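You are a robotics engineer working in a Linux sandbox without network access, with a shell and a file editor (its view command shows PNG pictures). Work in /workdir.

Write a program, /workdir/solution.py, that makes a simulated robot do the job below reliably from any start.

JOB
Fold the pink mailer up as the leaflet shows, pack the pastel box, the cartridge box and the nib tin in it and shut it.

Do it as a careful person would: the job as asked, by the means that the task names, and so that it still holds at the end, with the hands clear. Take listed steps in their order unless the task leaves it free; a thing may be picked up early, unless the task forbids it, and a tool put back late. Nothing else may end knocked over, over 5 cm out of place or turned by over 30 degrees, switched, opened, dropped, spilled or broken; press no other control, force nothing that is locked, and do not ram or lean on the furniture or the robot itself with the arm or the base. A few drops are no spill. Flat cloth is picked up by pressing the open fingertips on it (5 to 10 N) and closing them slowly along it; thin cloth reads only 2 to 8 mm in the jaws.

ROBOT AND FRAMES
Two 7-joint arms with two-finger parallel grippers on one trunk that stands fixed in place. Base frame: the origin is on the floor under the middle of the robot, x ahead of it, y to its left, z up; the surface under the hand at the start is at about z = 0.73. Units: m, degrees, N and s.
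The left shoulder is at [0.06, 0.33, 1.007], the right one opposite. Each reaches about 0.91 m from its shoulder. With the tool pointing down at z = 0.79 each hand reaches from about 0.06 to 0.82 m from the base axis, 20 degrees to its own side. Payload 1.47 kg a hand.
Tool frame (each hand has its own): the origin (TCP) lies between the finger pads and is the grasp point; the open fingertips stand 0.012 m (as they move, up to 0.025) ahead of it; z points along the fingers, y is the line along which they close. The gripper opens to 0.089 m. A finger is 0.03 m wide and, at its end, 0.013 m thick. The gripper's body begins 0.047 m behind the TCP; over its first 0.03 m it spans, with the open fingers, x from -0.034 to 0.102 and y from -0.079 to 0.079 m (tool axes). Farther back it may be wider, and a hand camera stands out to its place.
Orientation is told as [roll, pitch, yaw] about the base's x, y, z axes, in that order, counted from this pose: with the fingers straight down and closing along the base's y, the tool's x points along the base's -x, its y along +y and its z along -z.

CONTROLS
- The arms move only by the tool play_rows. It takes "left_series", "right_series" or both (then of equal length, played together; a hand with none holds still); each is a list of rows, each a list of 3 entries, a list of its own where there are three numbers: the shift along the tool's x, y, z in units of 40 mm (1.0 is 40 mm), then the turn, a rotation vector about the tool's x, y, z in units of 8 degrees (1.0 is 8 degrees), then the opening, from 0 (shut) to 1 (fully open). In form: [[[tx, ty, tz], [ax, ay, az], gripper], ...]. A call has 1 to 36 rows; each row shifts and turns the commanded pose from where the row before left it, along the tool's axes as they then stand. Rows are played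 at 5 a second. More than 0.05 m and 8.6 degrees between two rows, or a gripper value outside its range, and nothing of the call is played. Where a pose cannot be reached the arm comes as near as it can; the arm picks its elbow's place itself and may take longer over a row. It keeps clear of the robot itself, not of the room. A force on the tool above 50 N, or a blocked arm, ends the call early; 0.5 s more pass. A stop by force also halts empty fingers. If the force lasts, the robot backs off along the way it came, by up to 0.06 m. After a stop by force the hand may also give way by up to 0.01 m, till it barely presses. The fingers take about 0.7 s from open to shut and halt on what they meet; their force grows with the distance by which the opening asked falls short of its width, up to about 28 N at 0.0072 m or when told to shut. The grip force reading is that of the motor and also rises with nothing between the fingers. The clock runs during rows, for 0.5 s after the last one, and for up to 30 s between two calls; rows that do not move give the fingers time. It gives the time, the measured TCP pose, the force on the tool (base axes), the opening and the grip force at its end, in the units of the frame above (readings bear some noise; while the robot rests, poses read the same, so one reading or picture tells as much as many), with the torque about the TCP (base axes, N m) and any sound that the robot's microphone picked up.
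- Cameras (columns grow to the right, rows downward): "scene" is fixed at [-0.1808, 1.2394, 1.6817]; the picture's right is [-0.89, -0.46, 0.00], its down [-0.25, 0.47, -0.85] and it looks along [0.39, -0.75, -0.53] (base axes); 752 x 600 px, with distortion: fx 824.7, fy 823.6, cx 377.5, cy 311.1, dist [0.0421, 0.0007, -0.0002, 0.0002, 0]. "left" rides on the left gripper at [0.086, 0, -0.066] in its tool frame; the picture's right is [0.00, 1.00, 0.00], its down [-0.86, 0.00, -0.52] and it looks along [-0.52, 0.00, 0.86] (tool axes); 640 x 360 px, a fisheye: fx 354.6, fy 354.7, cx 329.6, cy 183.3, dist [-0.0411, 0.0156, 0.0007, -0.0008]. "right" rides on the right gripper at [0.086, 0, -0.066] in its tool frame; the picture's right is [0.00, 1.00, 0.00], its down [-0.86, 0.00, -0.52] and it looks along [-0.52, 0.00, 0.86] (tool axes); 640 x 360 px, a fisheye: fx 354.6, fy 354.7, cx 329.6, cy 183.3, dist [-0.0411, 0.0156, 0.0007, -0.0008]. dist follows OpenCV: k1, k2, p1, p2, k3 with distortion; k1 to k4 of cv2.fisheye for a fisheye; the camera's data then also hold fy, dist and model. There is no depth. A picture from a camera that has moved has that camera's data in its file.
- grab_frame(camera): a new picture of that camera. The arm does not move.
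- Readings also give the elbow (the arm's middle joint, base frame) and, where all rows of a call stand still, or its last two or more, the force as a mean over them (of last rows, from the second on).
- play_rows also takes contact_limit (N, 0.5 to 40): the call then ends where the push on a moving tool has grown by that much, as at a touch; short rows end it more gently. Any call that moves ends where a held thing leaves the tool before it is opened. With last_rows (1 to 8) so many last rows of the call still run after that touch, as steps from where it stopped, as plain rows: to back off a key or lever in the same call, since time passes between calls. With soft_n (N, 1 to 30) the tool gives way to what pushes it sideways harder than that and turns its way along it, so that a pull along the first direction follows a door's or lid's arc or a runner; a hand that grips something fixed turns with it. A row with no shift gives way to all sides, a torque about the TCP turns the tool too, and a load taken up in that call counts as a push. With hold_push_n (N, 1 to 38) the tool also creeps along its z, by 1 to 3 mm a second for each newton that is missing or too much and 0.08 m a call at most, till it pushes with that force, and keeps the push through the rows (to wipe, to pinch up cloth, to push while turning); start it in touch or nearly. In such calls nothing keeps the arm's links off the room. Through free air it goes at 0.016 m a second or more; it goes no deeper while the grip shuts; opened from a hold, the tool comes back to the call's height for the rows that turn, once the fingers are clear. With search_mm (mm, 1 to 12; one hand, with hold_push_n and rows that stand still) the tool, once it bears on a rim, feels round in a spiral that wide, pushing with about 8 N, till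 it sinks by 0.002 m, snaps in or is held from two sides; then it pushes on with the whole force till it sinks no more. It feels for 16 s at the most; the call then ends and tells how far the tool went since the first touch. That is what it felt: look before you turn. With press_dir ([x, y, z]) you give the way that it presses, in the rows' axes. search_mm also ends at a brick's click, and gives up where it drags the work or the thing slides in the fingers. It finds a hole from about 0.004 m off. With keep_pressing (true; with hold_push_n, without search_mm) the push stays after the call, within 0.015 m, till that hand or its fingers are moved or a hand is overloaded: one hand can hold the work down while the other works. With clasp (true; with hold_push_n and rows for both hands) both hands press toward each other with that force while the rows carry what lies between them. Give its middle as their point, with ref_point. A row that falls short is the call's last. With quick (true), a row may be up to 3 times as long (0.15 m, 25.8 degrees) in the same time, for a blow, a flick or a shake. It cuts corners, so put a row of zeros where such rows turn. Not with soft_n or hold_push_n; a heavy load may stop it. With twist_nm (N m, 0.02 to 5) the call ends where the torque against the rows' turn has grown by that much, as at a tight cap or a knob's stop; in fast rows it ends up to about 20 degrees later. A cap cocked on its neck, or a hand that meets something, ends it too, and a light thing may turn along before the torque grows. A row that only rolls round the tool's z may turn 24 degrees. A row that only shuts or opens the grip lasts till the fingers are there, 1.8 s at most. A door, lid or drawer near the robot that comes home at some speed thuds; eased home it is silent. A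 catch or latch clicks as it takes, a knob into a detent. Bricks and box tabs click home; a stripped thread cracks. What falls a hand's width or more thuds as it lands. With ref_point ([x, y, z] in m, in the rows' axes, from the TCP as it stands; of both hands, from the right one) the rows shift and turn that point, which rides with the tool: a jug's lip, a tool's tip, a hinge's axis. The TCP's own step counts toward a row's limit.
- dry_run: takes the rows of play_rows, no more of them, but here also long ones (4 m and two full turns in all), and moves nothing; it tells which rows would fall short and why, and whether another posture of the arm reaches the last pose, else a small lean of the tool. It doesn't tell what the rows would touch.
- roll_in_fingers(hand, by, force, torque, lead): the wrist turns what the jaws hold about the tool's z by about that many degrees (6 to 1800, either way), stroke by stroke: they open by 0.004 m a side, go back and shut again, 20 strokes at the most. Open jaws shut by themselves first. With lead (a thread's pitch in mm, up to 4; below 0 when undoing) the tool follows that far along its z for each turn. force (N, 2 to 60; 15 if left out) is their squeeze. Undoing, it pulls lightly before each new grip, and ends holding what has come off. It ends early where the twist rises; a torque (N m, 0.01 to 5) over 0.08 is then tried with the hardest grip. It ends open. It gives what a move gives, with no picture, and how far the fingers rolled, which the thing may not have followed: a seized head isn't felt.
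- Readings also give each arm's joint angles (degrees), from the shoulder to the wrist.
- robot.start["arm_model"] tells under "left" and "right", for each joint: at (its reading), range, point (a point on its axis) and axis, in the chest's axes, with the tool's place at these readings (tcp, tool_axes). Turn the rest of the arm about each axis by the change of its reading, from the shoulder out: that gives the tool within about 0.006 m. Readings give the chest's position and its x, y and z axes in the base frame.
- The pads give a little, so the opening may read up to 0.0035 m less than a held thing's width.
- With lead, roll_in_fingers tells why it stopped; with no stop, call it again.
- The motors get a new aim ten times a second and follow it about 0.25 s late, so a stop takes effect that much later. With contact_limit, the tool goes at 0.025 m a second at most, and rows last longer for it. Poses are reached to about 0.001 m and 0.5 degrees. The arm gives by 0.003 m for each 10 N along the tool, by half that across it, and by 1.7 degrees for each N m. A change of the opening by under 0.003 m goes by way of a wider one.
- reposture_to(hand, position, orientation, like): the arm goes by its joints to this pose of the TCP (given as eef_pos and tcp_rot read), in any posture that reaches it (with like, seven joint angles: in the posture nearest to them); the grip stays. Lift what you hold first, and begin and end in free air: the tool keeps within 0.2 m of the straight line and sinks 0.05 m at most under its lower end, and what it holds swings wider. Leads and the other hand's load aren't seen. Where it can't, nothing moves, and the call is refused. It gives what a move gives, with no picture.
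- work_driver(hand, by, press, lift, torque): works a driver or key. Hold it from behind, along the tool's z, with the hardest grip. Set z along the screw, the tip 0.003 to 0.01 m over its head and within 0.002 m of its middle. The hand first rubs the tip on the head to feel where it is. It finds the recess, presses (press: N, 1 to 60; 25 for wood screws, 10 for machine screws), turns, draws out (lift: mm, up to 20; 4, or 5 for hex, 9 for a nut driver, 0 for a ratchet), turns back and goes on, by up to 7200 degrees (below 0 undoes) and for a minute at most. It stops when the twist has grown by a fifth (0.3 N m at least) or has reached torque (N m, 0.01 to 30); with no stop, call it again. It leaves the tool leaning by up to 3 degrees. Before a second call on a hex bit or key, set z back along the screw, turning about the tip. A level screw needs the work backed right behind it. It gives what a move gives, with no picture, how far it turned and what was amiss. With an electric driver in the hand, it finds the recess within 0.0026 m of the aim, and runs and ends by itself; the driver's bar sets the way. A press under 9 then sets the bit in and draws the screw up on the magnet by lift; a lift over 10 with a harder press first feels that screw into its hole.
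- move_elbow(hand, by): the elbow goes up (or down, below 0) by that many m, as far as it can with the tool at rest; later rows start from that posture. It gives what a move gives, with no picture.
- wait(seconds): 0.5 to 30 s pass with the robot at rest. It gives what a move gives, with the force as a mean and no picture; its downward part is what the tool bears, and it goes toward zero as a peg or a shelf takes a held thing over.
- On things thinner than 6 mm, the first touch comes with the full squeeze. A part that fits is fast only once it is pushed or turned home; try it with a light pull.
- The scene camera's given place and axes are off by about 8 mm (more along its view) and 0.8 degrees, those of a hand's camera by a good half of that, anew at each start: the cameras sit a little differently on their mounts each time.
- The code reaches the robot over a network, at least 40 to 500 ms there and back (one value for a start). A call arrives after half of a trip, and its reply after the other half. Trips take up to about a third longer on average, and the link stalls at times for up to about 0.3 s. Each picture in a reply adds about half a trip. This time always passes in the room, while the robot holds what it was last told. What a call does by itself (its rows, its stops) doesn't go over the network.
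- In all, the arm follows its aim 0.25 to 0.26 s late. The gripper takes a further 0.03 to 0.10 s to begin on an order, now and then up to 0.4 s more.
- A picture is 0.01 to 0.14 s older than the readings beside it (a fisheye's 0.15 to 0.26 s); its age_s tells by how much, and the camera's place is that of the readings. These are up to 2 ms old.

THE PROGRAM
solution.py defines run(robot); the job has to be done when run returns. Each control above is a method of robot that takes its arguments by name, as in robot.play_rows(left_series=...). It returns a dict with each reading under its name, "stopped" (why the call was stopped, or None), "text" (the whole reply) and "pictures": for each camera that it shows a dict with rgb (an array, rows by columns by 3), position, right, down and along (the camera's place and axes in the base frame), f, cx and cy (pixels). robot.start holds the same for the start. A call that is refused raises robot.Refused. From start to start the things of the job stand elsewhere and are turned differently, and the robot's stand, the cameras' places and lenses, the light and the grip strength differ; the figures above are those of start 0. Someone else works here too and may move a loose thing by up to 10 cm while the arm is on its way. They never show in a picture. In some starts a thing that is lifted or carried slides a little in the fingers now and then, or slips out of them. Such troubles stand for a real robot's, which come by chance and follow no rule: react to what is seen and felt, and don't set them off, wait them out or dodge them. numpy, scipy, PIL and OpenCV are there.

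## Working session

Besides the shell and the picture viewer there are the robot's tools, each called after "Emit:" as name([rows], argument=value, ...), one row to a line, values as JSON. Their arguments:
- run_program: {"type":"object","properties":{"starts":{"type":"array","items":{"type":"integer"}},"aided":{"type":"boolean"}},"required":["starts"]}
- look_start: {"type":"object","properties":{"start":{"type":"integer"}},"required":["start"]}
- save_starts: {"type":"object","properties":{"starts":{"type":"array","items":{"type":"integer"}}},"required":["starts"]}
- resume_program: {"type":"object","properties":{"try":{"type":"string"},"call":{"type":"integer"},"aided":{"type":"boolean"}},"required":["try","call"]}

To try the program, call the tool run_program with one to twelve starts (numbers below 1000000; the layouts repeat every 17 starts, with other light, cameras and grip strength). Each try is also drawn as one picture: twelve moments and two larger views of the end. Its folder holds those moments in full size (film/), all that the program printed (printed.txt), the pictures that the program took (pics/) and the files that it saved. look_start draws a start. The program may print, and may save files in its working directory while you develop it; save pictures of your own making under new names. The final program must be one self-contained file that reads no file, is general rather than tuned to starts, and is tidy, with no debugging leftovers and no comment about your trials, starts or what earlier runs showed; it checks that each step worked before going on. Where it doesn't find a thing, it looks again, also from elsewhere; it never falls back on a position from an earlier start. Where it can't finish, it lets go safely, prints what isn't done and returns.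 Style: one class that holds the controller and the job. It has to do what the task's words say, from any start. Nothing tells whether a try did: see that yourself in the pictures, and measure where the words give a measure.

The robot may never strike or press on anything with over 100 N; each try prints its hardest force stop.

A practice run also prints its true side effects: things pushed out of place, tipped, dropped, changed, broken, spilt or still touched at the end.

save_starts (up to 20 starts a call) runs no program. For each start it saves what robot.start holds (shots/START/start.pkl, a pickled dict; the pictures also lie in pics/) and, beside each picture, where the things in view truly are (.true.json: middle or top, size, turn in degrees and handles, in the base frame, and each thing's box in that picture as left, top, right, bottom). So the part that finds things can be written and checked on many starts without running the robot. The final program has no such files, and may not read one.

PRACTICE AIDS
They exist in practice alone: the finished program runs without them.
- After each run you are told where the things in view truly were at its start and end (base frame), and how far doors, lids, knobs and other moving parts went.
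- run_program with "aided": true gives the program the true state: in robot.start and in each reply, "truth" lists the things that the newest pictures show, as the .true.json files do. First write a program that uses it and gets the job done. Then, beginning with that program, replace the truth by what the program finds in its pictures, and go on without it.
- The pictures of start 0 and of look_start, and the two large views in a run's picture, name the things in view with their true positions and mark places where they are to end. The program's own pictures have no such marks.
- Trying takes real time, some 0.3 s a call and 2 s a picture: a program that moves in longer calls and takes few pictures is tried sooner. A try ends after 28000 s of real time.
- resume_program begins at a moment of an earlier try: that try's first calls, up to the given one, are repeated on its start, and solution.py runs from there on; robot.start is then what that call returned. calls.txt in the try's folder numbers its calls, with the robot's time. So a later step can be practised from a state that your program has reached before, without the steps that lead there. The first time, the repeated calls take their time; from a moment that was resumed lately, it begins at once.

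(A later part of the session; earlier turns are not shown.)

```bash
cd /workdir && sed -n 420,800p job.py
```

```text
    def trim(self, hand, pose):
        """Stands truly at a pose in free air; gives the offset of the aim that this takes."""
        offset = np.zeros(3)
        for _ in range(3):
            self.move(hand, shifted(pose, offset, pose.step), rest=1)
            miss = pose.p - self.measured(hand).p
            if np.linalg.norm(miss) < 1.2:
                break
            offset += np.clip(miss, -5, 5)
        return offset

    def land(self, hand, pose, sink):
        """The poses that set the fingers down gently and push them in by sink, without a sideways thrust."""
        back = heading(azimuth(SHOULDER[hand] - pose.p))
        return [shifted(pose, 5 * UP, 8), shifted(pose, -2 * UP, 2), shifted(pose, (0.3 * back - UP) * sink, 2.5)]

    def hold(self, hand, pose, height, push=28):
        """Pins the card to the table with the shut fingers."""
        self.busy.add(hand)
        self.fly(hand, shifted(pose, -100 * pose.R[:, 2]), height)
        self.move(hand, shifted(pose, -20 * pose.R[:, 2], 20), *self.land(hand, pose, 5), rest=1)
        for tries in range(6):
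            felt = self.force(hand)
            if tries > 1 and abs(felt[2] - push) < 5:
                break
            more = vec(felt[0] / 4, felt[1] / 4, (felt[2] - push) / 3)
            self.move(hand, shifted(self.aim[hand], np.clip(more, -6, 6), 2.5), rest=1)

    def dwell(self, seconds):
        """A crease takes its set only if it is held for a while."""
        self.reply = self.robot.wait(seconds=seconds)

    def press(self, hand, toward, newtons, give=0.4, most=12):
        """Moves on toward something till it pushes back with this force; tells whether it does."""
        for _ in range(6):
            missing = newtons + self.force(hand) @ toward
            if abs(missing) < np.clip(0.2 * newtons, 1, 3):
                return True
            more = np.clip(missing * give, -3, min(3, most))
            most -= more
            if abs(more) < 0.2 or self.move(hand, shifted(self.aim[hand], toward * more, 1.5), rest=2):
                break
        return False

    # Seeing

    def picture(self, hand):
        return self.develop(hand, self.robot.grab_frame(camera=hand)['pictures'][hand])

    def develop(self, hand, shot):
        """Tells each pixel's tint against the table's wood, and whether it is pink (1), wood (-1) or neither."""
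        rgb = shot['rgb'].astype(np.float32) + 4
        red, green, blue = np.moveaxis(np.log(cv2.GaussianBlur(rgb, (0, 0), 0.8)), -1, 0)
        tint = np.dstack([red - green, blue - green, green])
        if hand not in self.wood:
            self.wood[hand] = np.median(tint[(red - blue > 0.35) & (green - blue > 0.12) & (red - green > 0.08)], 0)
        tint -= self.wood[hand]
        lit = tint[..., 2] > -1.1
        pink = lit & (abs(tint[..., 0] - 0.15) < 0.25) & (abs(tint[..., 1] - 0.39) < 0.19)
        wood = lit & (abs(tint[..., 0] - 0.03) < 0.14) & (abs(tint[..., 1]) < 0.18)
        camera = Frame(1000 * vec(*shot['position']), np.c_[shot['right'], shot['down'], shot['along']])
        return Picture(hand, [shot[key] for key in ('f', 'fy', 'cx', 'cy', 'dist')], camera, tint,
                       pink.astype(np.int8) - wood, rgb[..., 2] - rgb[..., 1] * np.exp(self.wood[hand][1]))

    def from_above(self, picture, image, height=0):
        """An image of the picture's size, laid out on the map of the table."""
        spots = np.dstack([MAP.real, MAP.imag, np.full(MAP_SHAPE, self.table.origin[2] + height)])
        return sample(image, project(picture, self.mount[picture.hand], spots))

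    def agreement(self, pictures, box, folds):
        """How many more pink pixels than wood pixels the mailer would cover."""
        frames = panel_frames(box, folds)
        return sum(int(p.kind[silhouette(p, mark_pixels(p, self.mount[p.hand], frames)[0]) > 0].sum()) for p in pictures)

    def search(self, pictures, guesses):
        """The mailer's rough place: the best that a climb from any of the guesses (x, y, yaw) leads to."""
        def climb(guess, rounds):
            return minimize(lambda place: -self.agreement(pictures, inner(self.table, *place), self.folds), guess,
                            method='Nelder-Mead', options={'maxfev': rounds, 'xatol': 1, 'fatol': 50, 'initial_simplex':
                                                           guess + np.r_[np.zeros((1, 3)), np.diag([30, 30, 12])]})
        best = min((climb(vec(*guess), 45) for guess in guesses), key=lambda result: result.fun)
        return inner(self.table, *climb(best.x, 120).x)

    def fit(self, sittings, slack=None, calibrate=False):
        """Fits the mailer's edges to pictures; gives the share of found edges that agree, and its place's doubt in mm.

        Each sitting is a rough place and the pictures taken of it there; the last one tells where it is now.
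        slack holds how many degrees each crease may be off. With calibrate, the cameras' mounts are fitted too.
        """
        slack = slack or {}
        places = [(*box.origin[:2], azimuth(box.axes[:, 0])) for box, _ in sittings]
        state = np.r_[self.mount['left'], self.mount['right'], [self.folds.get(name, 0) for name in slack], np.ravel(places)]
        expected = np.r_[np.zeros(12), state[12:]]
        spread = np.r_[([4] * 3 + [0.45] * 3) * 2, list(slack.values()), [15, 15, 6] * len(places)]
        free = np.arange(0 if calibrate else 12, len(state))

        def views(state):
            folds = {**self.folds, **dict(zip(slack, state[12:]))}
            for place, (_, pictures) in zip(state[12 + len(slack):].reshape(-1, 3), sittings):
                frames = panel_frames(inner(self.table, *place), folds)
                yield from ((p, state[:12].reshape(2, 6)[HANDS.index(p.hand)], frames) for p in pictures)

        def misses(state):
            return np.concatenate([((mark_pixels(*view)[0][marks] - pixels) * normals).sum(1)
                                   for view, (marks, normals, pixels) in zip(views(state), matches)])
        for reach in (18, 14, 10, 7, 5, 4, 4):
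            matches = [match_edges(*view, reach) for view in views(state)]
            miss = misses(state)
            slopes = np.stack([misses(state + 0.1 * (np.arange(len(state)) == k)) - miss for k in free], 1) / 0.1
            step = np.zeros(len(free))
            for _ in range(4):
                weight = 1 / (1 + ((miss + slopes @ step) * 5 / reach) ** 2)
                doubt = np.linalg.inv((slopes.T * weight) @ slopes + np.diag(spread[free] ** -2.))
                step = -doubt @ ((slopes.T * weight) @ miss + ((state - expected) / spread ** 2)[free])
            state[free] += step
        self.mount = dict(zip(HANDS, state[:12].reshape(2, 6)))
        self.folds.update(zip(slack, state[12:]))
        self.box = inner(self.table, *state[-3:])
        self.debug = state, matches, misses(state), np.sqrt(np.diag(doubt))
        matches = [match_edges(*view, 14) for view in views(state)]
        miss = misses(state)
        return (abs(miss) < 2).sum() / (len(miss) + 1), np.sqrt(np.diag(doubt)[-3:] @ (1, 1, 2))

    def find_thing(self, pictures, name, likeness=0.75, rise=0):
        """A thing's frame on the table, from the coloured patch that is most like its silhouette; None if none is."""
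        size = vec(*THINGS[name])
        corners = np.array([(x, y, z) for x, y in base_of(name) for z in (rise, rise + size[2])])
        best = likeness, None
        for picture, glare in product(pictures, (False, True)):
            labels = cv2.connectedComponents(coloured(picture, name, glare))[1]
            spread = self.from_above(picture, labels, size[2])
            for label in np.flatnonzero(abs(np.bincount(spread.ravel()) * CELL ** 2 / size[0] / size[1] - 1.35) < 0.7):
                hull = cv2.convexHull(np.argwhere(labels == label)[:, ::-1].astype(np.float32))
                middle = MAP[spread == label].mean()

                def unlikeness(place):
                    frame = inner(self.table, *place)
                    pixels = project(picture, self.mount[picture.hand], frame.origin + corners @ frame.axes.T)
                    outline = cv2.convexHull(pixels.astype(np.float32))
                    shared = cv2.intersectConvexConvex(hull, outline)[0]
                    return -shared / (cv2.contourArea(hull) + cv2.contourArea(outline) - shared)
                guess = min((vec(middle.real, middle.imag, yaw) for yaw in range(0, 180, 10)), key=unlikeness)
                result = minimize(unlikeness, guess, method='Nelder-Mead', options={
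                    'xatol': 0.1, 'initial_simplex': guess + np.r_[np.zeros((1, 3)), np.diag([4, 4, 6])]})
                if -result.fun > best[0]:
                    best = -result.fun, inner(self.table, *result.x)
        self.debug = best[0]
        return best[1]

    def snap(self, hand, pose, height):
        """Takes a picture from this pose, with the fingers open and the hand at rest."""
        self.fly(hand, pose._replace(gap=OPEN), height, rest=2)
        return self.picture(hand)

    def circle(self, middle, height):
        """Three pairs of pictures of the table round a spot, each pair with the hands turned another way."""
        pairs = []
        for along, camera in ((-170, 180), (0, 90), (70, 0)):
            for hand in HANDS:
                spot = (np.clip(middle.real + along, 310, 570), middle.imag - 175 * SIDE[hand], height)
                self.limber(hand, 40)
                self.fly(hand, stance(self.table, spot, -SIDE[hand] * camera, gap=OPEN), height, rest=2)
            pairs.append([self.picture(hand) for hand in HANDS])
        return pairs

    def find_blank(self, pictures):
        """The flat blank's rough place: the pink patch that lies in the table's plane, so that all pictures agree on it."""
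        votes = sum(self.from_above(p, p.kind) for p in pictures)
        labels, count = ndimage.label(votes > 1)
        require(count, 'the mailer is not to be seen')
        middle = MAP[labels == 1 + np.bincount(labels.ravel(), votes.ravel() ** 2)[1:].argmax()].mean()
        origins = {yaw: middle - BALANCE * flat(heading(yaw)) for yaw in range(0, 360, 45)}
        return self.search(pictures, [(origin.real, origin.imag, yaw) for yaw, origin in origins.items()])

    def calibrate(self, middle, height):
        """Finds the flat blank, and by it how the cameras truly sit on the hands; gives the pictures."""
        for _ in range(3):
            pairs = self.circle(middle, height)
            guess = self.find_blank(pairs[0] + pairs[1])
            sittings = [(self.search(pair, [(*guess.origin[:2], azimuth(guess.axes[:, 0]))]), pair) for pair in pairs]
            share, doubt = self.fit(sittings, calibrate=True)
            if share > 0.8 and doubt < 2:
                return sum(pairs, [])
            self.mount = {hand: np.zeros(6) for hand in HANDS}
            middle, height = (middle + flat(guess.origin)) / 2, 300
        raise RuntimeError('the flat mailer was not found')

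    def bare_table(self, pictures, height):
        """The cells of the map where most pictures show wood or the blank at this height."""
        blank, votes = footprint(self.box, OUTLINE, 40), 0
        for picture in pictures:
            dark = ndimage.label(picture.tint[..., 2] < -0.8)[0]
            fingers = ndimage.binary_dilation(np.isin(dark, dark[-1][dark[-1] > 0]), iterations=4)
            kind = self.from_above(picture, picture.kind, height)
            votes += self.from_above(picture, ~fingers, height) * np.where((kind < 0) | (kind > 0) & blank, 1, -1)
        return votes > 0

    def survey(self):
        """Finds the blank and the things, the table's front edge and all that stands in the way on it."""
        pictures = self.calibrate(500 - 65j, 300)
        for name in THINGS:
            self.things[name] = self.find_thing(pictures, name) or self.seek(name)
        table = ndimage.binary_opening(self.bare_table(pictures, 0), np.ones((4, 4)))
        self.edge = np.median(MAP.real[table.argmax(0), 0][abs(MAP.imag[0] + 65) < 300]) - CELL / 2
        free = self.bare_table(pictures, 8) | (MAP.real < self.edge + 24) | footprint(self.box, OUTLINE)
        for name, frame in self.things.items():
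            free |= footprint(frame, base_of(name), 16)
        self.blocked = ndimage.binary_opening(~free, np.ones((3, 3)))

    def seek(self, name, near=None):
        """Looks for a thing near where it was, and then all over the table."""
        spots = [] if near is None else [('left', near)]
        spots += [(hand, complex(x, -y * SIDE[hand])) for hand in HANDS for y in (100, 340) for x in (400, 620)]
        for hand, spot in spots:
            if hand in self.busy:
                continue
            frame = self.find_thing([self.overlook(hand, spot)], name)
            if frame:
                return frame
        raise RuntimeError(f'the {name} was not found')

    def overlook(self, hand, spot, height=280):
        """A picture of the table round a spot, from high on the hand's own side."""
        reach = spot - 90j * SIDE[hand] - flat(SHOULDER[hand])
        spot = flat(SHOULDER[hand]) + reach * np.clip(abs(reach), 300, 590) / abs(reach)
        self.make_way(OTHER[hand])
        self.limber(hand)
        return self.snap(hand, stance(self.table, (spot.real, spot.imag, height), -90 * SIDE[hand]), height)

    def locate(self, hand, creases=(), y=-70):
        """Looks at the mailer from beside it: measures these creases and corrects its place."""
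        self.limber(hand, 55)
        for lift in (0, 60, 110):
            pose = stance(self.half(hand), (140 + lift / 3, y, 185 + lift), y / 2)
            pictures = [self.snap(hand, pose, 110)]
            guess, known = self.box, dict(self.folds)
            for name in creases:
                self.folds[name] = max(self.folds[name] + np.arange(-120, 16, 5), key=lambda angle: self.agreement(
                    pictures, guess, {**self.folds, name: max(angle, -20)}) - 4 * abs(angle - self.folds[name]))
            if lift:
                guess = self.search(pictures, [(*guess.origin[:2], azimuth(guess.axes[:, 0]))])
            share, doubt = self.fit([(guess, pictures)], {name: 8 for name in self.folds})
            if share > 0.7 and doubt < 2.5:
                self.folds = {**known, **{name: self.folds[name] for name in creases}}
                return
            self.box, self.folds = guess, known
        raise RuntimeError('the mailer was lost from sight')

    # Carrying the things

    def grip_pose(self, frame, size, grip, gap, rise=0, step=25):
        """The jaws across a thing's upper part; grip is their place along it and their lean along and across it."""
        along, lean, roll = grip
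        height = max(size[2] - 8, 3 + 15 * sin(abs(lean)) + (size[1] / 2 + 20) * sin(abs(roll)))
        return stance(frame, (along, 0, height + rise), 0, (lean, roll), gap, step=step)

    def strain(self, hand, pose):
        """By how much a pose at the table overtaxes the arm or crowds the room, roughly in mm."""
        wrist = flat(tip(pose) - 295 * pose.R[:, 2] - SHOULDER[hand])
        twist = wrap(azimuth(pose.R[:, 0]) - np.angle(wrist, True))
        lens = flat(pose.p + pose.R @ (100, 0, -70))
        crowded = 40 - self.clearance(np.array(lens)) if lens.real > pose.p[0] + 30 else 0
        return sum(max(0, excess) for excess in (abs(wrist) - 685, 270 - abs(wrist), 2 * (abs(twist) - 150), crowded))

    def reckon_room(self, without=None):
        blocked = self.blocked.copy()
        for name, frame in self.things.items():
            if name != without:
                blocked |= footprint(frame, base_of(name))
        self.room = np.where(blocked, CELL - distances(~blocked), distances(blocked))

    def parking(self, name, hand):
        """How well each cell of the map suits for a thing to wait in while the mailer is folded: 0 at best."""
        self.reckon_room(name)
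        margins = [self.clearance(MAP + 30) - 46, self.clearance(MAP - 30) - 46, self.room - 60, MAP.real - self.edge - 80,
                   distances(footprint(self.box, OUTLINE)) - 70, sample_map(distances(self.blocked), MAP - 100j) - 30]
        for arm in {'left', hand}:
            reach = abs(MAP - 40j - flat(SHOULDER[arm]))
            margins += [685 - reach, reach - 320]
        apart = np.minimum(abs(MAP - self.site), abs(MAP - self.bench)) - 295
        return np.minimum(0, np.min(margins, 0)) + np.minimum(0, apart) * (1 if hand == 'left' else 0.02)

    def packing_grip(self, name):
        """The thing's frame, turned the better way for the grip by which it is packed, that grip and its strain."""
        size = THINGS[name]
        grip = size[0] / 2 - 20, 12, 0
        return min(((frame, grip, self.strain('left', self.grip_pose(frame, size, grip, OPEN)))
                    for frame in (inner(self.things[name], 0, 0, flip) for flip in (0, 180))), key=lambda option: option[2])

    def plan_parking(self, name):
        """The hand, the frames from and to, and the grip that move a thing out of the way with the least strain."""
        size, options = THINGS[name], []
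        for hand in HANDS:
            merit = self.parking(name, hand) - 0.01 * abs(MAP - flat(self.things[name].origin))
            spot = MAP.ravel()[merit.argmax()]
            for flip, yaw, lean, roll in product((0, 180), (-90, 90), (0, 12, -12, 22, -22, 30, -30), (0, 8, -8)):
                ends = inner(self.things[name], 0, 0, flip), inner(self.table, spot.real, spot.imag, yaw)
                cost = sum(self.strain(hand, self.grip_pose(end, size, (0, lean, roll), OPEN)) for end in ends)
                options.append((cost + 0.3 * abs(lean) + 2 * abs(roll) + 50 * (hand == 'right'), hand, *ends, (0, lean, roll)))
        return min(options, key=lambda option: option[0])[1:]

    def pick(self, hand, name, frame, grip, height):
        """Looks at a thing from close above and grips it; tells whether it is in the fingers."""
        size = THINGS[name]
        above = self.grip_pose(frame, size, (grip[0], 0, 0), OPEN, 105)
        if self.strain(hand, above) > 0:
            above = self.grip_pose(frame, size, grip, OPEN, 105)
        seen = self.find_thing([self.snap(hand, above, height)], name)
        self.things[name] = seen or self.seek(name, flat(frame.origin))
        twist = wrap(2 * (azimuth(self.things[name].axes[:, 0]) - azimuth(frame.axes[:, 0]))) / 2
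        if not seen or np.linalg.norm(seen.origin - frame.origin) > 20 or abs(twist) > 15:
            return False
        frame = Frame(seen.origin, frame.axes @ turn(UP, twist))
        self.move(hand, self.grip_pose(frame, size, grip, size[1] + 22, 60), self.grip_pose(frame, size, grip, size[1] + 22, 20))
        if not self.move(hand, self.grip_pose(frame, size, grip, size[1] + 22, step=5), contact_limit=8):
            self.move(hand, *(self.grip_pose(frame, size, grip, size[1] + slack) for slack in (8, -12)), rest=3)
            self.load[hand] = size[1]
            self.move(hand, shifted(self.aim[hand], 8 * UP, 8), shifted(self.aim[hand], 40 * UP, 16))
            if hand in self.load:
                return True
        self.move(hand, shifted(self.aim[hand]._replace(gap=size[1] + 22), 60 * UP, 15))
        return False

    def set_down(self, hand, frame, size, grip, rise, slide=0):
        """Lowers the held thing to this height, slides it sideways and opens the fingers.

        Where it meets a neighbour on the way down, it feels for room to either side.
        """
        def held(aside, rise, step=4):
            return shifted(self.grip_pose(inner(frame, 0, aside, 0), size, grip, size[1] - 12, rise), offset, step)
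        offset = self.trim(hand, self.grip_pose(frame, size, grip, size[1] - 12, 22))
        for aside in (0, -2.5, 2.5, -5):
            if aside:
                self.move(hand, shifted(self.aim[hand], 4 * UP, 4), held(aside, 22), rest=1)
            if not self.move(hand, held(aside, rise), contact_limit=6) or rise < 10:
                if slide:
                    self.move(hand, held(slide, rise, 3), held(slide, rise), held(slide - 1, rise))
                break
        self.load.pop(hand, None)
        loose = self.aim[hand]._replace(gap=size[1] + 6)
        self.move(hand, loose, loose, loose, shifted(loose, -14 * loose.R[:, 2], 8))

    def clear_site(self):
        """Moves each thing that lies in the way, or lies badly for packing, to where it can wait."""
        for _ in range(12):
            astray = [name for name, frame in self.things.items()
                      if name not in self.parked and (sample_map(self.parking(name, 'left'), flat(frame.origin)) < -8
                                                      or self.packing_grip(name)[2] > 10)]
            if not astray:
                return
            self.park(max(astray, key=lambda name: self.things[name].origin[0]))
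        raise RuntimeError('the things could not be cleared out of the way')

    def park(self, name):
        hand, start, goal, grip = self.plan_parking(name)
        size = THINGS[name]
        self.make_way(OTHER[hand])
        if self.pick(hand, name, start, grip, 120):
            if not self.fly(hand, self.grip_pose(goal, size, grip, size[1] - 12, 22), 90):
                self.set_down(hand, goal, size, grip, 0.5 + abs(grip[2]) / 3)
            seen = self.find_thing([self.snap(hand, self.grip_pose(goal, size, (0, 0, 0), OPEN, 110), 100)], name)
            self.things[name] = seen or self.seek(name, (flat(start.origin) + flat(goal.origin)) / 2)
            if hand == 'left' and np.linalg.norm(self.things[name].origin - goal.origin) < 15:
                self.parked.add(name)

    def stow(self, name, grip, x, rise, slide):
        """Carries the held thing in under the tuck, and sets it down at x."""
        size = THINGS[name]

        def place(x, front):
            return Frame(point(self.box, x, front + size[0] / 2, CARD), self.box.axes @ turn(UP, -90))

        def held(x, front, rise):
            return self.grip_pose(place(x, front), size, grip, size[1] - 12, rise, 20)
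        lane = -44 - size[0] / 2
        if not (self.fly('left', held(-235, lane + 14, 75), 90) or
                self.move('left', held(-140, lane, 75), held(x, lane, 75), held(x, -47, 70), held(x, -46, 32), held(x, -35, 22))):
            self.set_down('left', place(x, -35), size, grip, rise, slide)
        self.leave_box()
```

```bash
cd /workdir && sed -n 800,1130p job.py
```

```text
    def leave_box(self):
        x, y, z = (tip(self.aim['left']) - self.box.origin) @ self.box.axes
        if abs(x) < 160 and abs(y) < 100:
            self.move('left', *(stance(self.box, spot, -90, (0, -12), self.aim['left'].gap)
                                for spot in ((x, min(y, -25), max(z, 45)), (x, -35, max(z, 80)), (x, -80, 110))))

    def packed_at(self, name):
        """Looks down into the mailer; gives a thing's middle in the mailer's frame, or None if it is not in there."""
        self.steady_box()
        for x, likeness in ((0, 0.78), (-45, 0.6)):
            frame = self.find_thing([self.snap('left', stance(self.box, (x, 10, 205), -90), 205)], name, likeness, CARD)
            if frame:
                middle = (frame.origin - self.box.origin) @ self.box.axes
                return middle if all(abs(middle[:2]) < (66, 36)) else None
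        return None

    def drag_back(self, name, x, by):
        """Drags a packed thing by its top, away from the front wall."""
        def finger(rise, step):
            return stance(self.box, (x, -38, CARD + THINGS[name][2] + rise), -90, (0, -12), 0, (0, -15), step)
        self.fly('left', finger(90, 25), 200)
        self.move('left', finger(14, 20), finger(3, 5), rest=1)
        self.press('left', -UP, 4, most=9)
        self.move('left', shifted(self.aim['left'], (by + 1) * self.box.axes[:, 1], 3), rest=2)
        self.move('left', shifted(self.aim['left'], 10 * UP, 5))
        self.leave_box()

    # Placing the blank

    def leaflet_foot(self):
        """A frame on the foot of what stands behind the blank, x pointing into it, and the blank's outline in that frame."""
        rim = flat(self.box.origin) + flat(self.box.axes[:, 0]) * along_outline(OUTLINE, 4)
        corner = rim[rim.real.argmax()]
        behind = self.blocked & (MAP.real > corner.real - 70) | (MAP.real > corner.real + 100)
        border = MAP[behind.argmax(0), range(MAP_SHAPE[1])][abs(MAP.imag[0] - corner.imag) < 140]
        clear, yaw = max((np.percentile(((border - corner) / flat(heading(yaw))).real, 20), yaw) for yaw in range(-9, 10))
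        foot = corner + clear * flat(heading(yaw))
        return inner(self.table, foot.real, foot.imag, yaw), (rim - foot) / flat(heading(yaw))

    def free_blank(self, foot, rim):
        """Pins the blank and eases the leaflet back off its caught corner.

        Where the leaflet has gone as far as it may, the pinning finger drags both forward for another stroke.
        """
        y, way = rim.imag[rim.real > rim.real.max() - 6].mean(), foot.axes[:, 0]
        back = heading(azimuth((SHOULDER['left'] - point(foot, -260, y, 0)) @ foot.axes))
        lean = np.interp(abs(flat(point(foot, 0, y, 0) - SHOULDER['right'])), (720, 820), (28, 42))

        def on_board(x, step):
            return stance(foot, (x + 30, y, 40), 0, (-lean, -20), part=(15, 0), step=step)
        self.make_way('right')
        self.hold('left', stance(foot, (-260, y, CARD), azimuth(back), 24 * back[:2], 4, 15 * back[:2]), 110, 36)
        self.fly('right', shifted(on_board(-50, 25), 25 * UP), 150)
        x, felt = -16, []
        self.move('right', on_board(x, 10), rest=2)
        for _ in range(200):
            felt.append(-self.force('right') @ way)
            if max(felt) > 8 and max(felt[-5:]) < 5:
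                break
            x += np.clip((15 - felt[-1]) / 3, -1, 2.5 if max(felt) < 3 else 1.2)
            if x > 36:
                x = 4
                self.move('right', on_board(x - 4, 5))
                for _ in range(8):
                    self.move('left', shifted(self.aim['left'], -8 * way, 1.5), rest=2)
                    self.press('left', -UP, 38)
                felt = []
            self.move('right', on_board(x, 2), rest=7)
            self.press('left', -UP, 38)
        self.move('right', shifted(self.aim['right'], 40 * (UP - way), 10))
        self.make_way('right')
        self.let_go('left')

    def choose_site(self):
        """The front wall is to overhang the table's edge; the side flaps need finger room there and farther in."""
        self.room = distances(self.blocked)
        near, far = self.edge + 80, max(480, self.edge + 80)
        rim = -1j * along_outline(OUTLINE, 16)
        swept = np.concatenate([near + rim] + [x + rim[rim.real < 105] for x in np.linspace(near, far, 4)])
        y = max(range(-260, 160, 4), key=lambda y: min(46, self.clearance(swept + 1j * y).min()) - 0.02 * abs(y + 25))
        self.site, self.bench = complex(near + BALANCE.imag, y), complex(far, y)

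    def place_blank(self):
        """Pushes the blank to the site, with a look after each push."""
        for _ in range(24):
            self.reckon_room()
            if self.misplacement(*self.balance()) < 14:
                return
            push = self.plan_push()
            require(push, 'no push brings the blank to the front of the table')
            self.make_way(OTHER[push[0]])
            self.push_blank(*push)
            self.track_blank()
        raise RuntimeError('the blank did not come to the front of the table')

    def track_blank(self):
        middle = self.balance()[0]
        hand = min(HANDS, key=lambda hand: abs(middle - flat(SHOULDER[hand])))
        pictures = [self.overlook(hand, middle)]
        share, doubt = self.fit([(self.search(pictures, [(*self.box.origin[:2], azimuth(self.box.axes[:, 0]))]), pictures)])
        if share < 0.8 or doubt > 2:
            self.calibrate(500 - 65j, 300)

    def clearance(self, spots):
        """How far spots of the table (complex numbers) are from things that must not be touched."""
        return sample_map(self.room, spots)

    def misplacement(self, middle, yaw):
        return np.hypot(abs(middle - self.site), 200 * np.angle(np.exp(1j * (yaw + np.pi / 2))))

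    def balance(self):
        return complex(*point(self.box, 0, BALANCE.imag, 0)[:2]), np.radians(azimuth(self.box.axes[:, 0]))

    def plan_push(self):
        """The first push (hand, number, length) of a short series that brings the blank to the work site."""
        spot, inward, direction, curve = (v[None, :, None] for v in pushes())
        lengths = vec(0, 8, 16, 28, 44, 62, 82, 104, 128, 154, 182)
        rim = along_outline(OUTLINE, 24) - BALANCE
        middle, yaw = (np.array([v]) for v in self.balance())
        first, best = None, (np.inf, None)
        for depth in range(1, 8):
            middles, yaws = pushed(middle[:, None, None], yaw[:, None, None], direction, curve, lengths)
            spin = np.exp(1j * yaws)
            finger = middles + spin * (spot - BALANCE - 14 * inward * (lengths == 0))
            room = self.clearance(middles[..., None] + spin[..., None] * rim).min(-1)
            free = (room >= np.minimum(room[..., :1], 14)) & (middles.real > self.edge + 70)
            free &= (self.clearance(finger) > 30) & (finger.real > max(self.edge, 240))
            reach = [abs(finger - complex(*SHOULDER[hand][:2])) for hand in HANDS]
            able = [np.logical_and.accumulate(free & (r > 240) & (r < 750), -1) for r in reach]
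            cost = np.where((able[0] | able[1]) & (lengths > 0), self.misplacement(middles, yaws), np.inf).ravel()
            order = np.argsort(cost)[:np.isfinite(cost).sum()]
            if not len(order):
                break
            middles, yaws = middles.ravel()[order], yaws.ravel()[order]
            grain = max(6, min(30, cost[order[0]] / 4))
            cells = np.round(np.c_[middles.real, middles.imag, 150 * yaws] / grain)
            keep = np.sort(np.unique(cells, axis=0, return_index=True)[1])[:70]
            parent, number, length = np.unravel_index(order[keep], finger.shape)
            if first is None:
                left = able[0] & (~able[1] | (reach[0] < reach[1]))
                first = np.c_[~left[parent, number, length], number, lengths[length]]
            else:
                first = first[parent]
            middle, yaw = middles[keep], yaws[keep]
            score = max(cost[order[0]], 8) + 6 * depth
            if score < best[0]:
                best = score, first[0]
            if cost[order[0]] < 12:
                break
        return None if best[1] is None else (HANDS[int(best[1][0])], int(best[1][1]), best[1][2])

    def push_blank(self, hand, number, length):
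        spot, inward, direction, curve = (v[number] for v in pushes())
        middles, yaws = pushed(*self.balance(), direction, curve, np.linspace(0, length, int(length // 30) + 2))
        track = middles + np.exp(1j * yaws) * (spot - BALANCE)
        track = np.r_[track[0] - 14 * inward * np.exp(1j * yaws[0]), track]
        half = len(track) // 2
        outward = np.angle(track[half] - complex(*SHOULDER[hand][:2]), True)

        def awkward(flip):
            camera = np.degrees(yaws) + flip
            lens = track[1:] + 100 * np.exp(1j * np.radians(camera))
            crowded = (self.clearance(lens) < 10) & (cos(camera) > 0.3) | (lens.real < 200)
            return abs(wrap(camera[half] - outward)) + 200 * crowded.any()
        cameras = np.degrees(np.r_[yaws[0], yaws]) + min((0, 180), key=awkward)
        back = flat(SHOULDER[hand]) - track
        leans = np.degrees(max(0, abs(back).max() - 690) / 295) * back / abs(back)
        poses = [stance(self.table, (z.real, z.imag, 13 * sin(abs(lean))), camera, (lean.real, lean.imag))
                 for z, camera, lean in zip(track, cameras, leans)]
        self.fly(hand, shifted(poses[0], 20 * UP), 100, cameras[half] - cameras[0])
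        if not self.move(hand, *self.land(hand, poses[0], 3)):
            self.press(hand, -UP, 6)
            sunk = self.aim[hand].p - poses[0].p
            self.move(hand, *(shifted(pose, sunk, 6.5) for pose in poses[1:]))
        end = self.measured(hand)._replace(gap=0)
        reached = abs(track[1:] - flat(end.p)).argmin()
        spin = np.exp(1j * yaws[reached])
        away, origin = -6 * inward * spin, middles[reached] - BALANCE * spin
        self.move(hand, shifted(end, vec(away.real, away.imag, 1), 4), shifted(end, vec(away.real, away.imag, 25)))
        self.box = inner(self.table, origin.real, origin.imag, np.angle(spin, True))

    # Folding

    def half(self, hand):
        """The mailer's frame, mirrored so that +x is this hand's side."""
        return Frame(self.box.origin, self.box.axes @ np.diag([SIDE[hand], 1, 1]))

    def meet_edge(self, hand, pose, outward, newtons, height, on_table=True):
        """Brings a finger down beside a flat flap and leans it on the flap's edge; gives the aim's offset."""
        beside = shifted(pose, 8 * outward)
        self.fly(hand, shifted(beside, 20 * UP), height)
        self.move(hand, *self.land(hand, beside, 1), rest=2)
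        self.move(hand, shifted(self.aim[hand], -6 * outward, 4), shifted(self.aim[hand], -11 * outward, 2), rest=2)
        for _ in range(5):
            felt = self.force(hand)
            rise = np.clip((felt[2] - 2.5) / 6, -1, 1) * on_table
            advance = np.clip((newtons - felt @ outward) / 1.8, -3, 5)
            if abs(rise) < 0.35 and abs(advance) < 0.8:
                break
            self.move(hand, shifted(self.aim[hand], rise * UP - advance * outward, 2), rest=2)
        return (self.aim[hand].p - pose.p) @ outward, (self.aim[hand].p - pose.p)[2]

    def pin_floor(self, hand, x=46, y=-4, lean=(15, -5), gap=4):
        self.hold(hand, stance(self.half(hand), (x, y, CARD), 0, lean, gap, (15, 0)), 110)

    def let_go(self, hand):
        """Takes a pinning finger off the card and the hand out of the way."""
        pose = self.measured(hand)._replace(gap=self.aim[hand].gap)
        self.move(hand, shifted(pose, 3 * UP, 4), shifted(pose, -100 * pose.R[:, 2]))
        self.busy.discard(hand)

    def raise_front(self, hand):
        hinge = inner(self.half(hand), 30, -49, -90)

        def pad(angle, depth, length=55):
            lean = np.interp(angle, (20, 70), (8, 3))
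            x, _, z = on_flap(angle, length, depth)
            return stance(hinge, (x, 0, z), 90, (lean, 0), OPEN, (OPEN / 2, 0), 14)
        short, _ = self.meet_edge(hand, pad(0, 6), hinge.axes[:, 0], 5, 100, False)
        self.move(hand, *(pad(angle, 7, 55 + short) for angle in (3, 8, 15, 23, 32)), pad(45, 7, 55 + short / 2),
                  pad(58, 7), pad(70, 8), pad(80, 10), *(pad(angle, 11) for angle in range(90, 151, 10)),
                  shifted(pad(150, 11), hinge.axes @ vec(-2, 0, -5), 4))
        self.dwell(30)
        self.move(hand, *(pad(angle, 11) for angle in (135, 120, 105, 90)), pad(78, 5), shifted(pad(72, 0), 30 * UP))
        self.folds.update({'front wall': 90, 'left front ear': -18, 'right front ear': -18})

    def pinch_ear(self, hand):
        """Lifts a back ear by its edge and takes it between the fingers; tells whether it is there."""
        hinge = inner(self.half(hand), 85, 71, 0)

        def pad(angle, depth, gap=56, back=0, length=45):
            return stance(hinge, on_flap(angle, length, depth), 90, (gap / 16, back), gap, (gap / 2, 0), 14)
        short, low = self.meet_edge(hand, pad(0, CARD / 2), hinge.axes[:, 0], 7, 100)
        self.move(hand, *(pad(angle, CARD / 2 - low, length=45 + short) for angle in (1, 3, 6, 10, 15, 20, 26, 32, 39, 46)),
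                  pad(58, 3, length=45 + short / 2), pad(70, 4), pad(80, 12), pad(88, 22, back=15), pad(88, 26, back=30))
        grip = stance(hinge, (0, 0, 20), 90, (0, 30))
        self.move(hand, *(pad(88, 26, gap, 30) for gap in (40, 25, 12)), grip, rest=4)
        return self.measured(hand).gap > CARD / 2

    def crank_back(self, hand, *stops):
        """Turns the back wall by its pinched ear, through these angles of the wall and the ear."""
        hinge, crease = inner(self.half(hand), 85, 71, 0), inner(self.half(hand), 85, 49, 90)
        grip = stance(hinge, (0, 0, 20), 90, (0, 30))
        wall, ear = np.array(stops).T
        marks = np.r_[0, np.cumsum(np.hypot(np.diff(wall), np.diff(ear)))]
        self.move(hand, *(swung(swung(grip, hinge, np.interp(mark, marks, ear) - 90), crease, np.interp(mark, marks, wall))
                          for mark in np.linspace(0, marks[-1], int(marks[-1] // 7) + 2)[1:]), swing=7.5, rest=1)

    def release_ear(self, hand):
        loose = self.aim[hand]._replace(gap=30)
        clear = shifted(loose, -50 * loose.R[:, 2])
        self.move(hand, loose, loose, loose, clear, shifted(clear, self.half(hand).axes @ vec(70, 0, 190), 45))
        self.home(hand, stance(self.half(hand), (250, 0, 230), 0, gap=30))

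    def slide_box(self, hand, goal):
        """Drags the box by its front wall to another place."""
        def grip(frame, gap, z=22):
            return stance(frame, (30 * SIDE[hand], -49, z), 90 - 90 * SIDE[hand], gap=gap, step=14)
        self.fly(hand, shifted(grip(self.box, 50, 70), -6 * self.box.axes[:, 1]), 110)
        self.move(hand, grip(self.box, 50), grip(self.box, 20), grip(self.box, 0), rest=4)
        self.move(hand, grip(goal, 0), rest=2)
        self.move(hand, grip(goal, 44), grip(goal, 44), grip(goal, 44), grip(goal, 44, 90))
        self.box = goal

    def fold_back_ear(self, hand):
        """Swings a back ear in till it nearly lies on its wall."""
        def finger(x, y, z=24):
            return stance(self.half(hand), (x + 14, y, z), 0, (26, -27), step=14)
        self.fly(hand, finger(150, 92), 110)
        sweep = (122, 92), (120, 60), (114, 42), (105, 31), (93, 23), (80, 18), (68, 20), (59, 26), (56, 30)
        self.move(hand, *(finger(*stop) for stop in sweep))
        self.dwell(6)
        self.move(hand, finger(59, 21, 26), finger(68, 12, 30), finger(82, 6, 36), finger(104, 6, 44), finger(140, 0, 60))
        self.folds.update({hand + ' back ear': 84, 'back wall': 78})

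    def fold_front_ear(self, hand):
        """Swings a front ear in with one finger, while the other backs its wall."""
        half = self.half(hand)

        def jaws(x, inside, outside, z=22):
            return stance(half, (85 + x, -49 - (inside + outside) / 2, z), 0, gap=outside - inside, step=14)
        self.fly(hand, jaws(33, 47, 97, 50), 100)
        self.move(hand, *(jaws(*stop) for stop in ((33, 47, 97), (33, 5, 55), (31, -12, 38), (22, -24, 26), (5, -27, 23),
                                                   (-10, -24, 10), (-20, -17, 3), (-24, -10, 1))), rest=3)
        self.move(hand, *(jaws(*stop) for stop in ((-20, -19, 1), (-8, -26, 1), (8, -28, 2), (25, -28, 6), (50, -28, 10))))
        self.folds[hand + ' front ear'] = 90

    def raise_side(self, hand):
        """Stands the inner wall up by its edge, then lifts the outer wall by the fold between the two."""
        half = self.half(hand)
        top, foot, inward = inner(half, 146.5, -5, 0), inner(half, 88, -5, 0), -half.axes[:, 0]
        arc = (1, 3, 6, 10, 15, 20, 26, 32, 39, 46)

        def finger(hinge, spot, lean=0, step=12):
            return stance(hinge, spot, 0, (lean, 0), 0, (-15, 0), step)
        short, low = self.meet_edge(hand, finger(top, on_flap(0, 59, CARD / 2)), -inward, 9, 110)
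        self.move(hand, *(finger(top, on_flap(angle, 59 + short, CARD / 2 - low)) for angle in arc),
                  *(finger(top, on_flap(*stop)) for stop in ((58, 56, 4), (70, 57, 14), (80, 57, 30))),
                  finger(foot, (68, 0, 8)), finger(foot, (68, 0, low + 1), step=2.5), finger(foot, (59, 0, low + 1), step=3), rest=1)
        self.press(hand, inward, 10, 0.45, 6)
        reach = (foot.origin - tip(self.aim[hand])) @ inward - 15
        self.move(hand, *(finger(foot, on_flap(angle, reach, CARD / 2 - low)) for angle in arc),
                  *(finger(foot, on_flap(*stop)) for stop in ((56, 55, 4), (66, 56, 7), (76, 56, 10), (84, 56, 12))), rest=1)
        self.move(hand, finger(half, (165, -5, 42), step=20), finger(half, (215, -15, 110), step=40))
        self.folds.update({hand + ' outer wall': 40, hand + ' wall top': 12, hand + ' inner wall': 68})

    def square_back(self, hand):
        """Pushes the back wall inward, by the lid's top, till its ears stand on the floor."""
        def behind(y, z):
            return stance(self.half(hand), (0, y, z), 0, part=(0, -12), step=14)
        self.fly(hand, behind(112, 215), 215)
        self.move(hand, behind(112, 180), behind(26, 180), rest=8)
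        self.move(hand, behind(80, 180), behind(80, 215))
        self.fly(hand, stance(self.half(hand), (170, -20, 215), 0), 215)
        self.folds.update({'back wall': 88, 'lid': 1})

    def square_ends(self, hand):
        """Pushes both the back and the front wall inward, since a raised ear keeps a side wall from latching."""
        def before(y, z):
            return stance(self.half(hand), (35, y, z), 0, part=(0, 12), step=8)
        self.square_back(hand)
        self.fly(hand, before(-86, 70), 150)
        self.move(hand, before(-86, 40), before(-46, 40))
        self.dwell(12)
        self.move(hand, before(-70, 42), before(-70, 150)._replace(step=30))
        self.folds['front wall'] = 84

    def unclamp(self, hand):
        pose = self.measured(hand)._replace(gap=24)
        self.move(hand, pose._replace(gap=0, step=4), pose, pose, pose, shifted(pose, 70 * UP),
```

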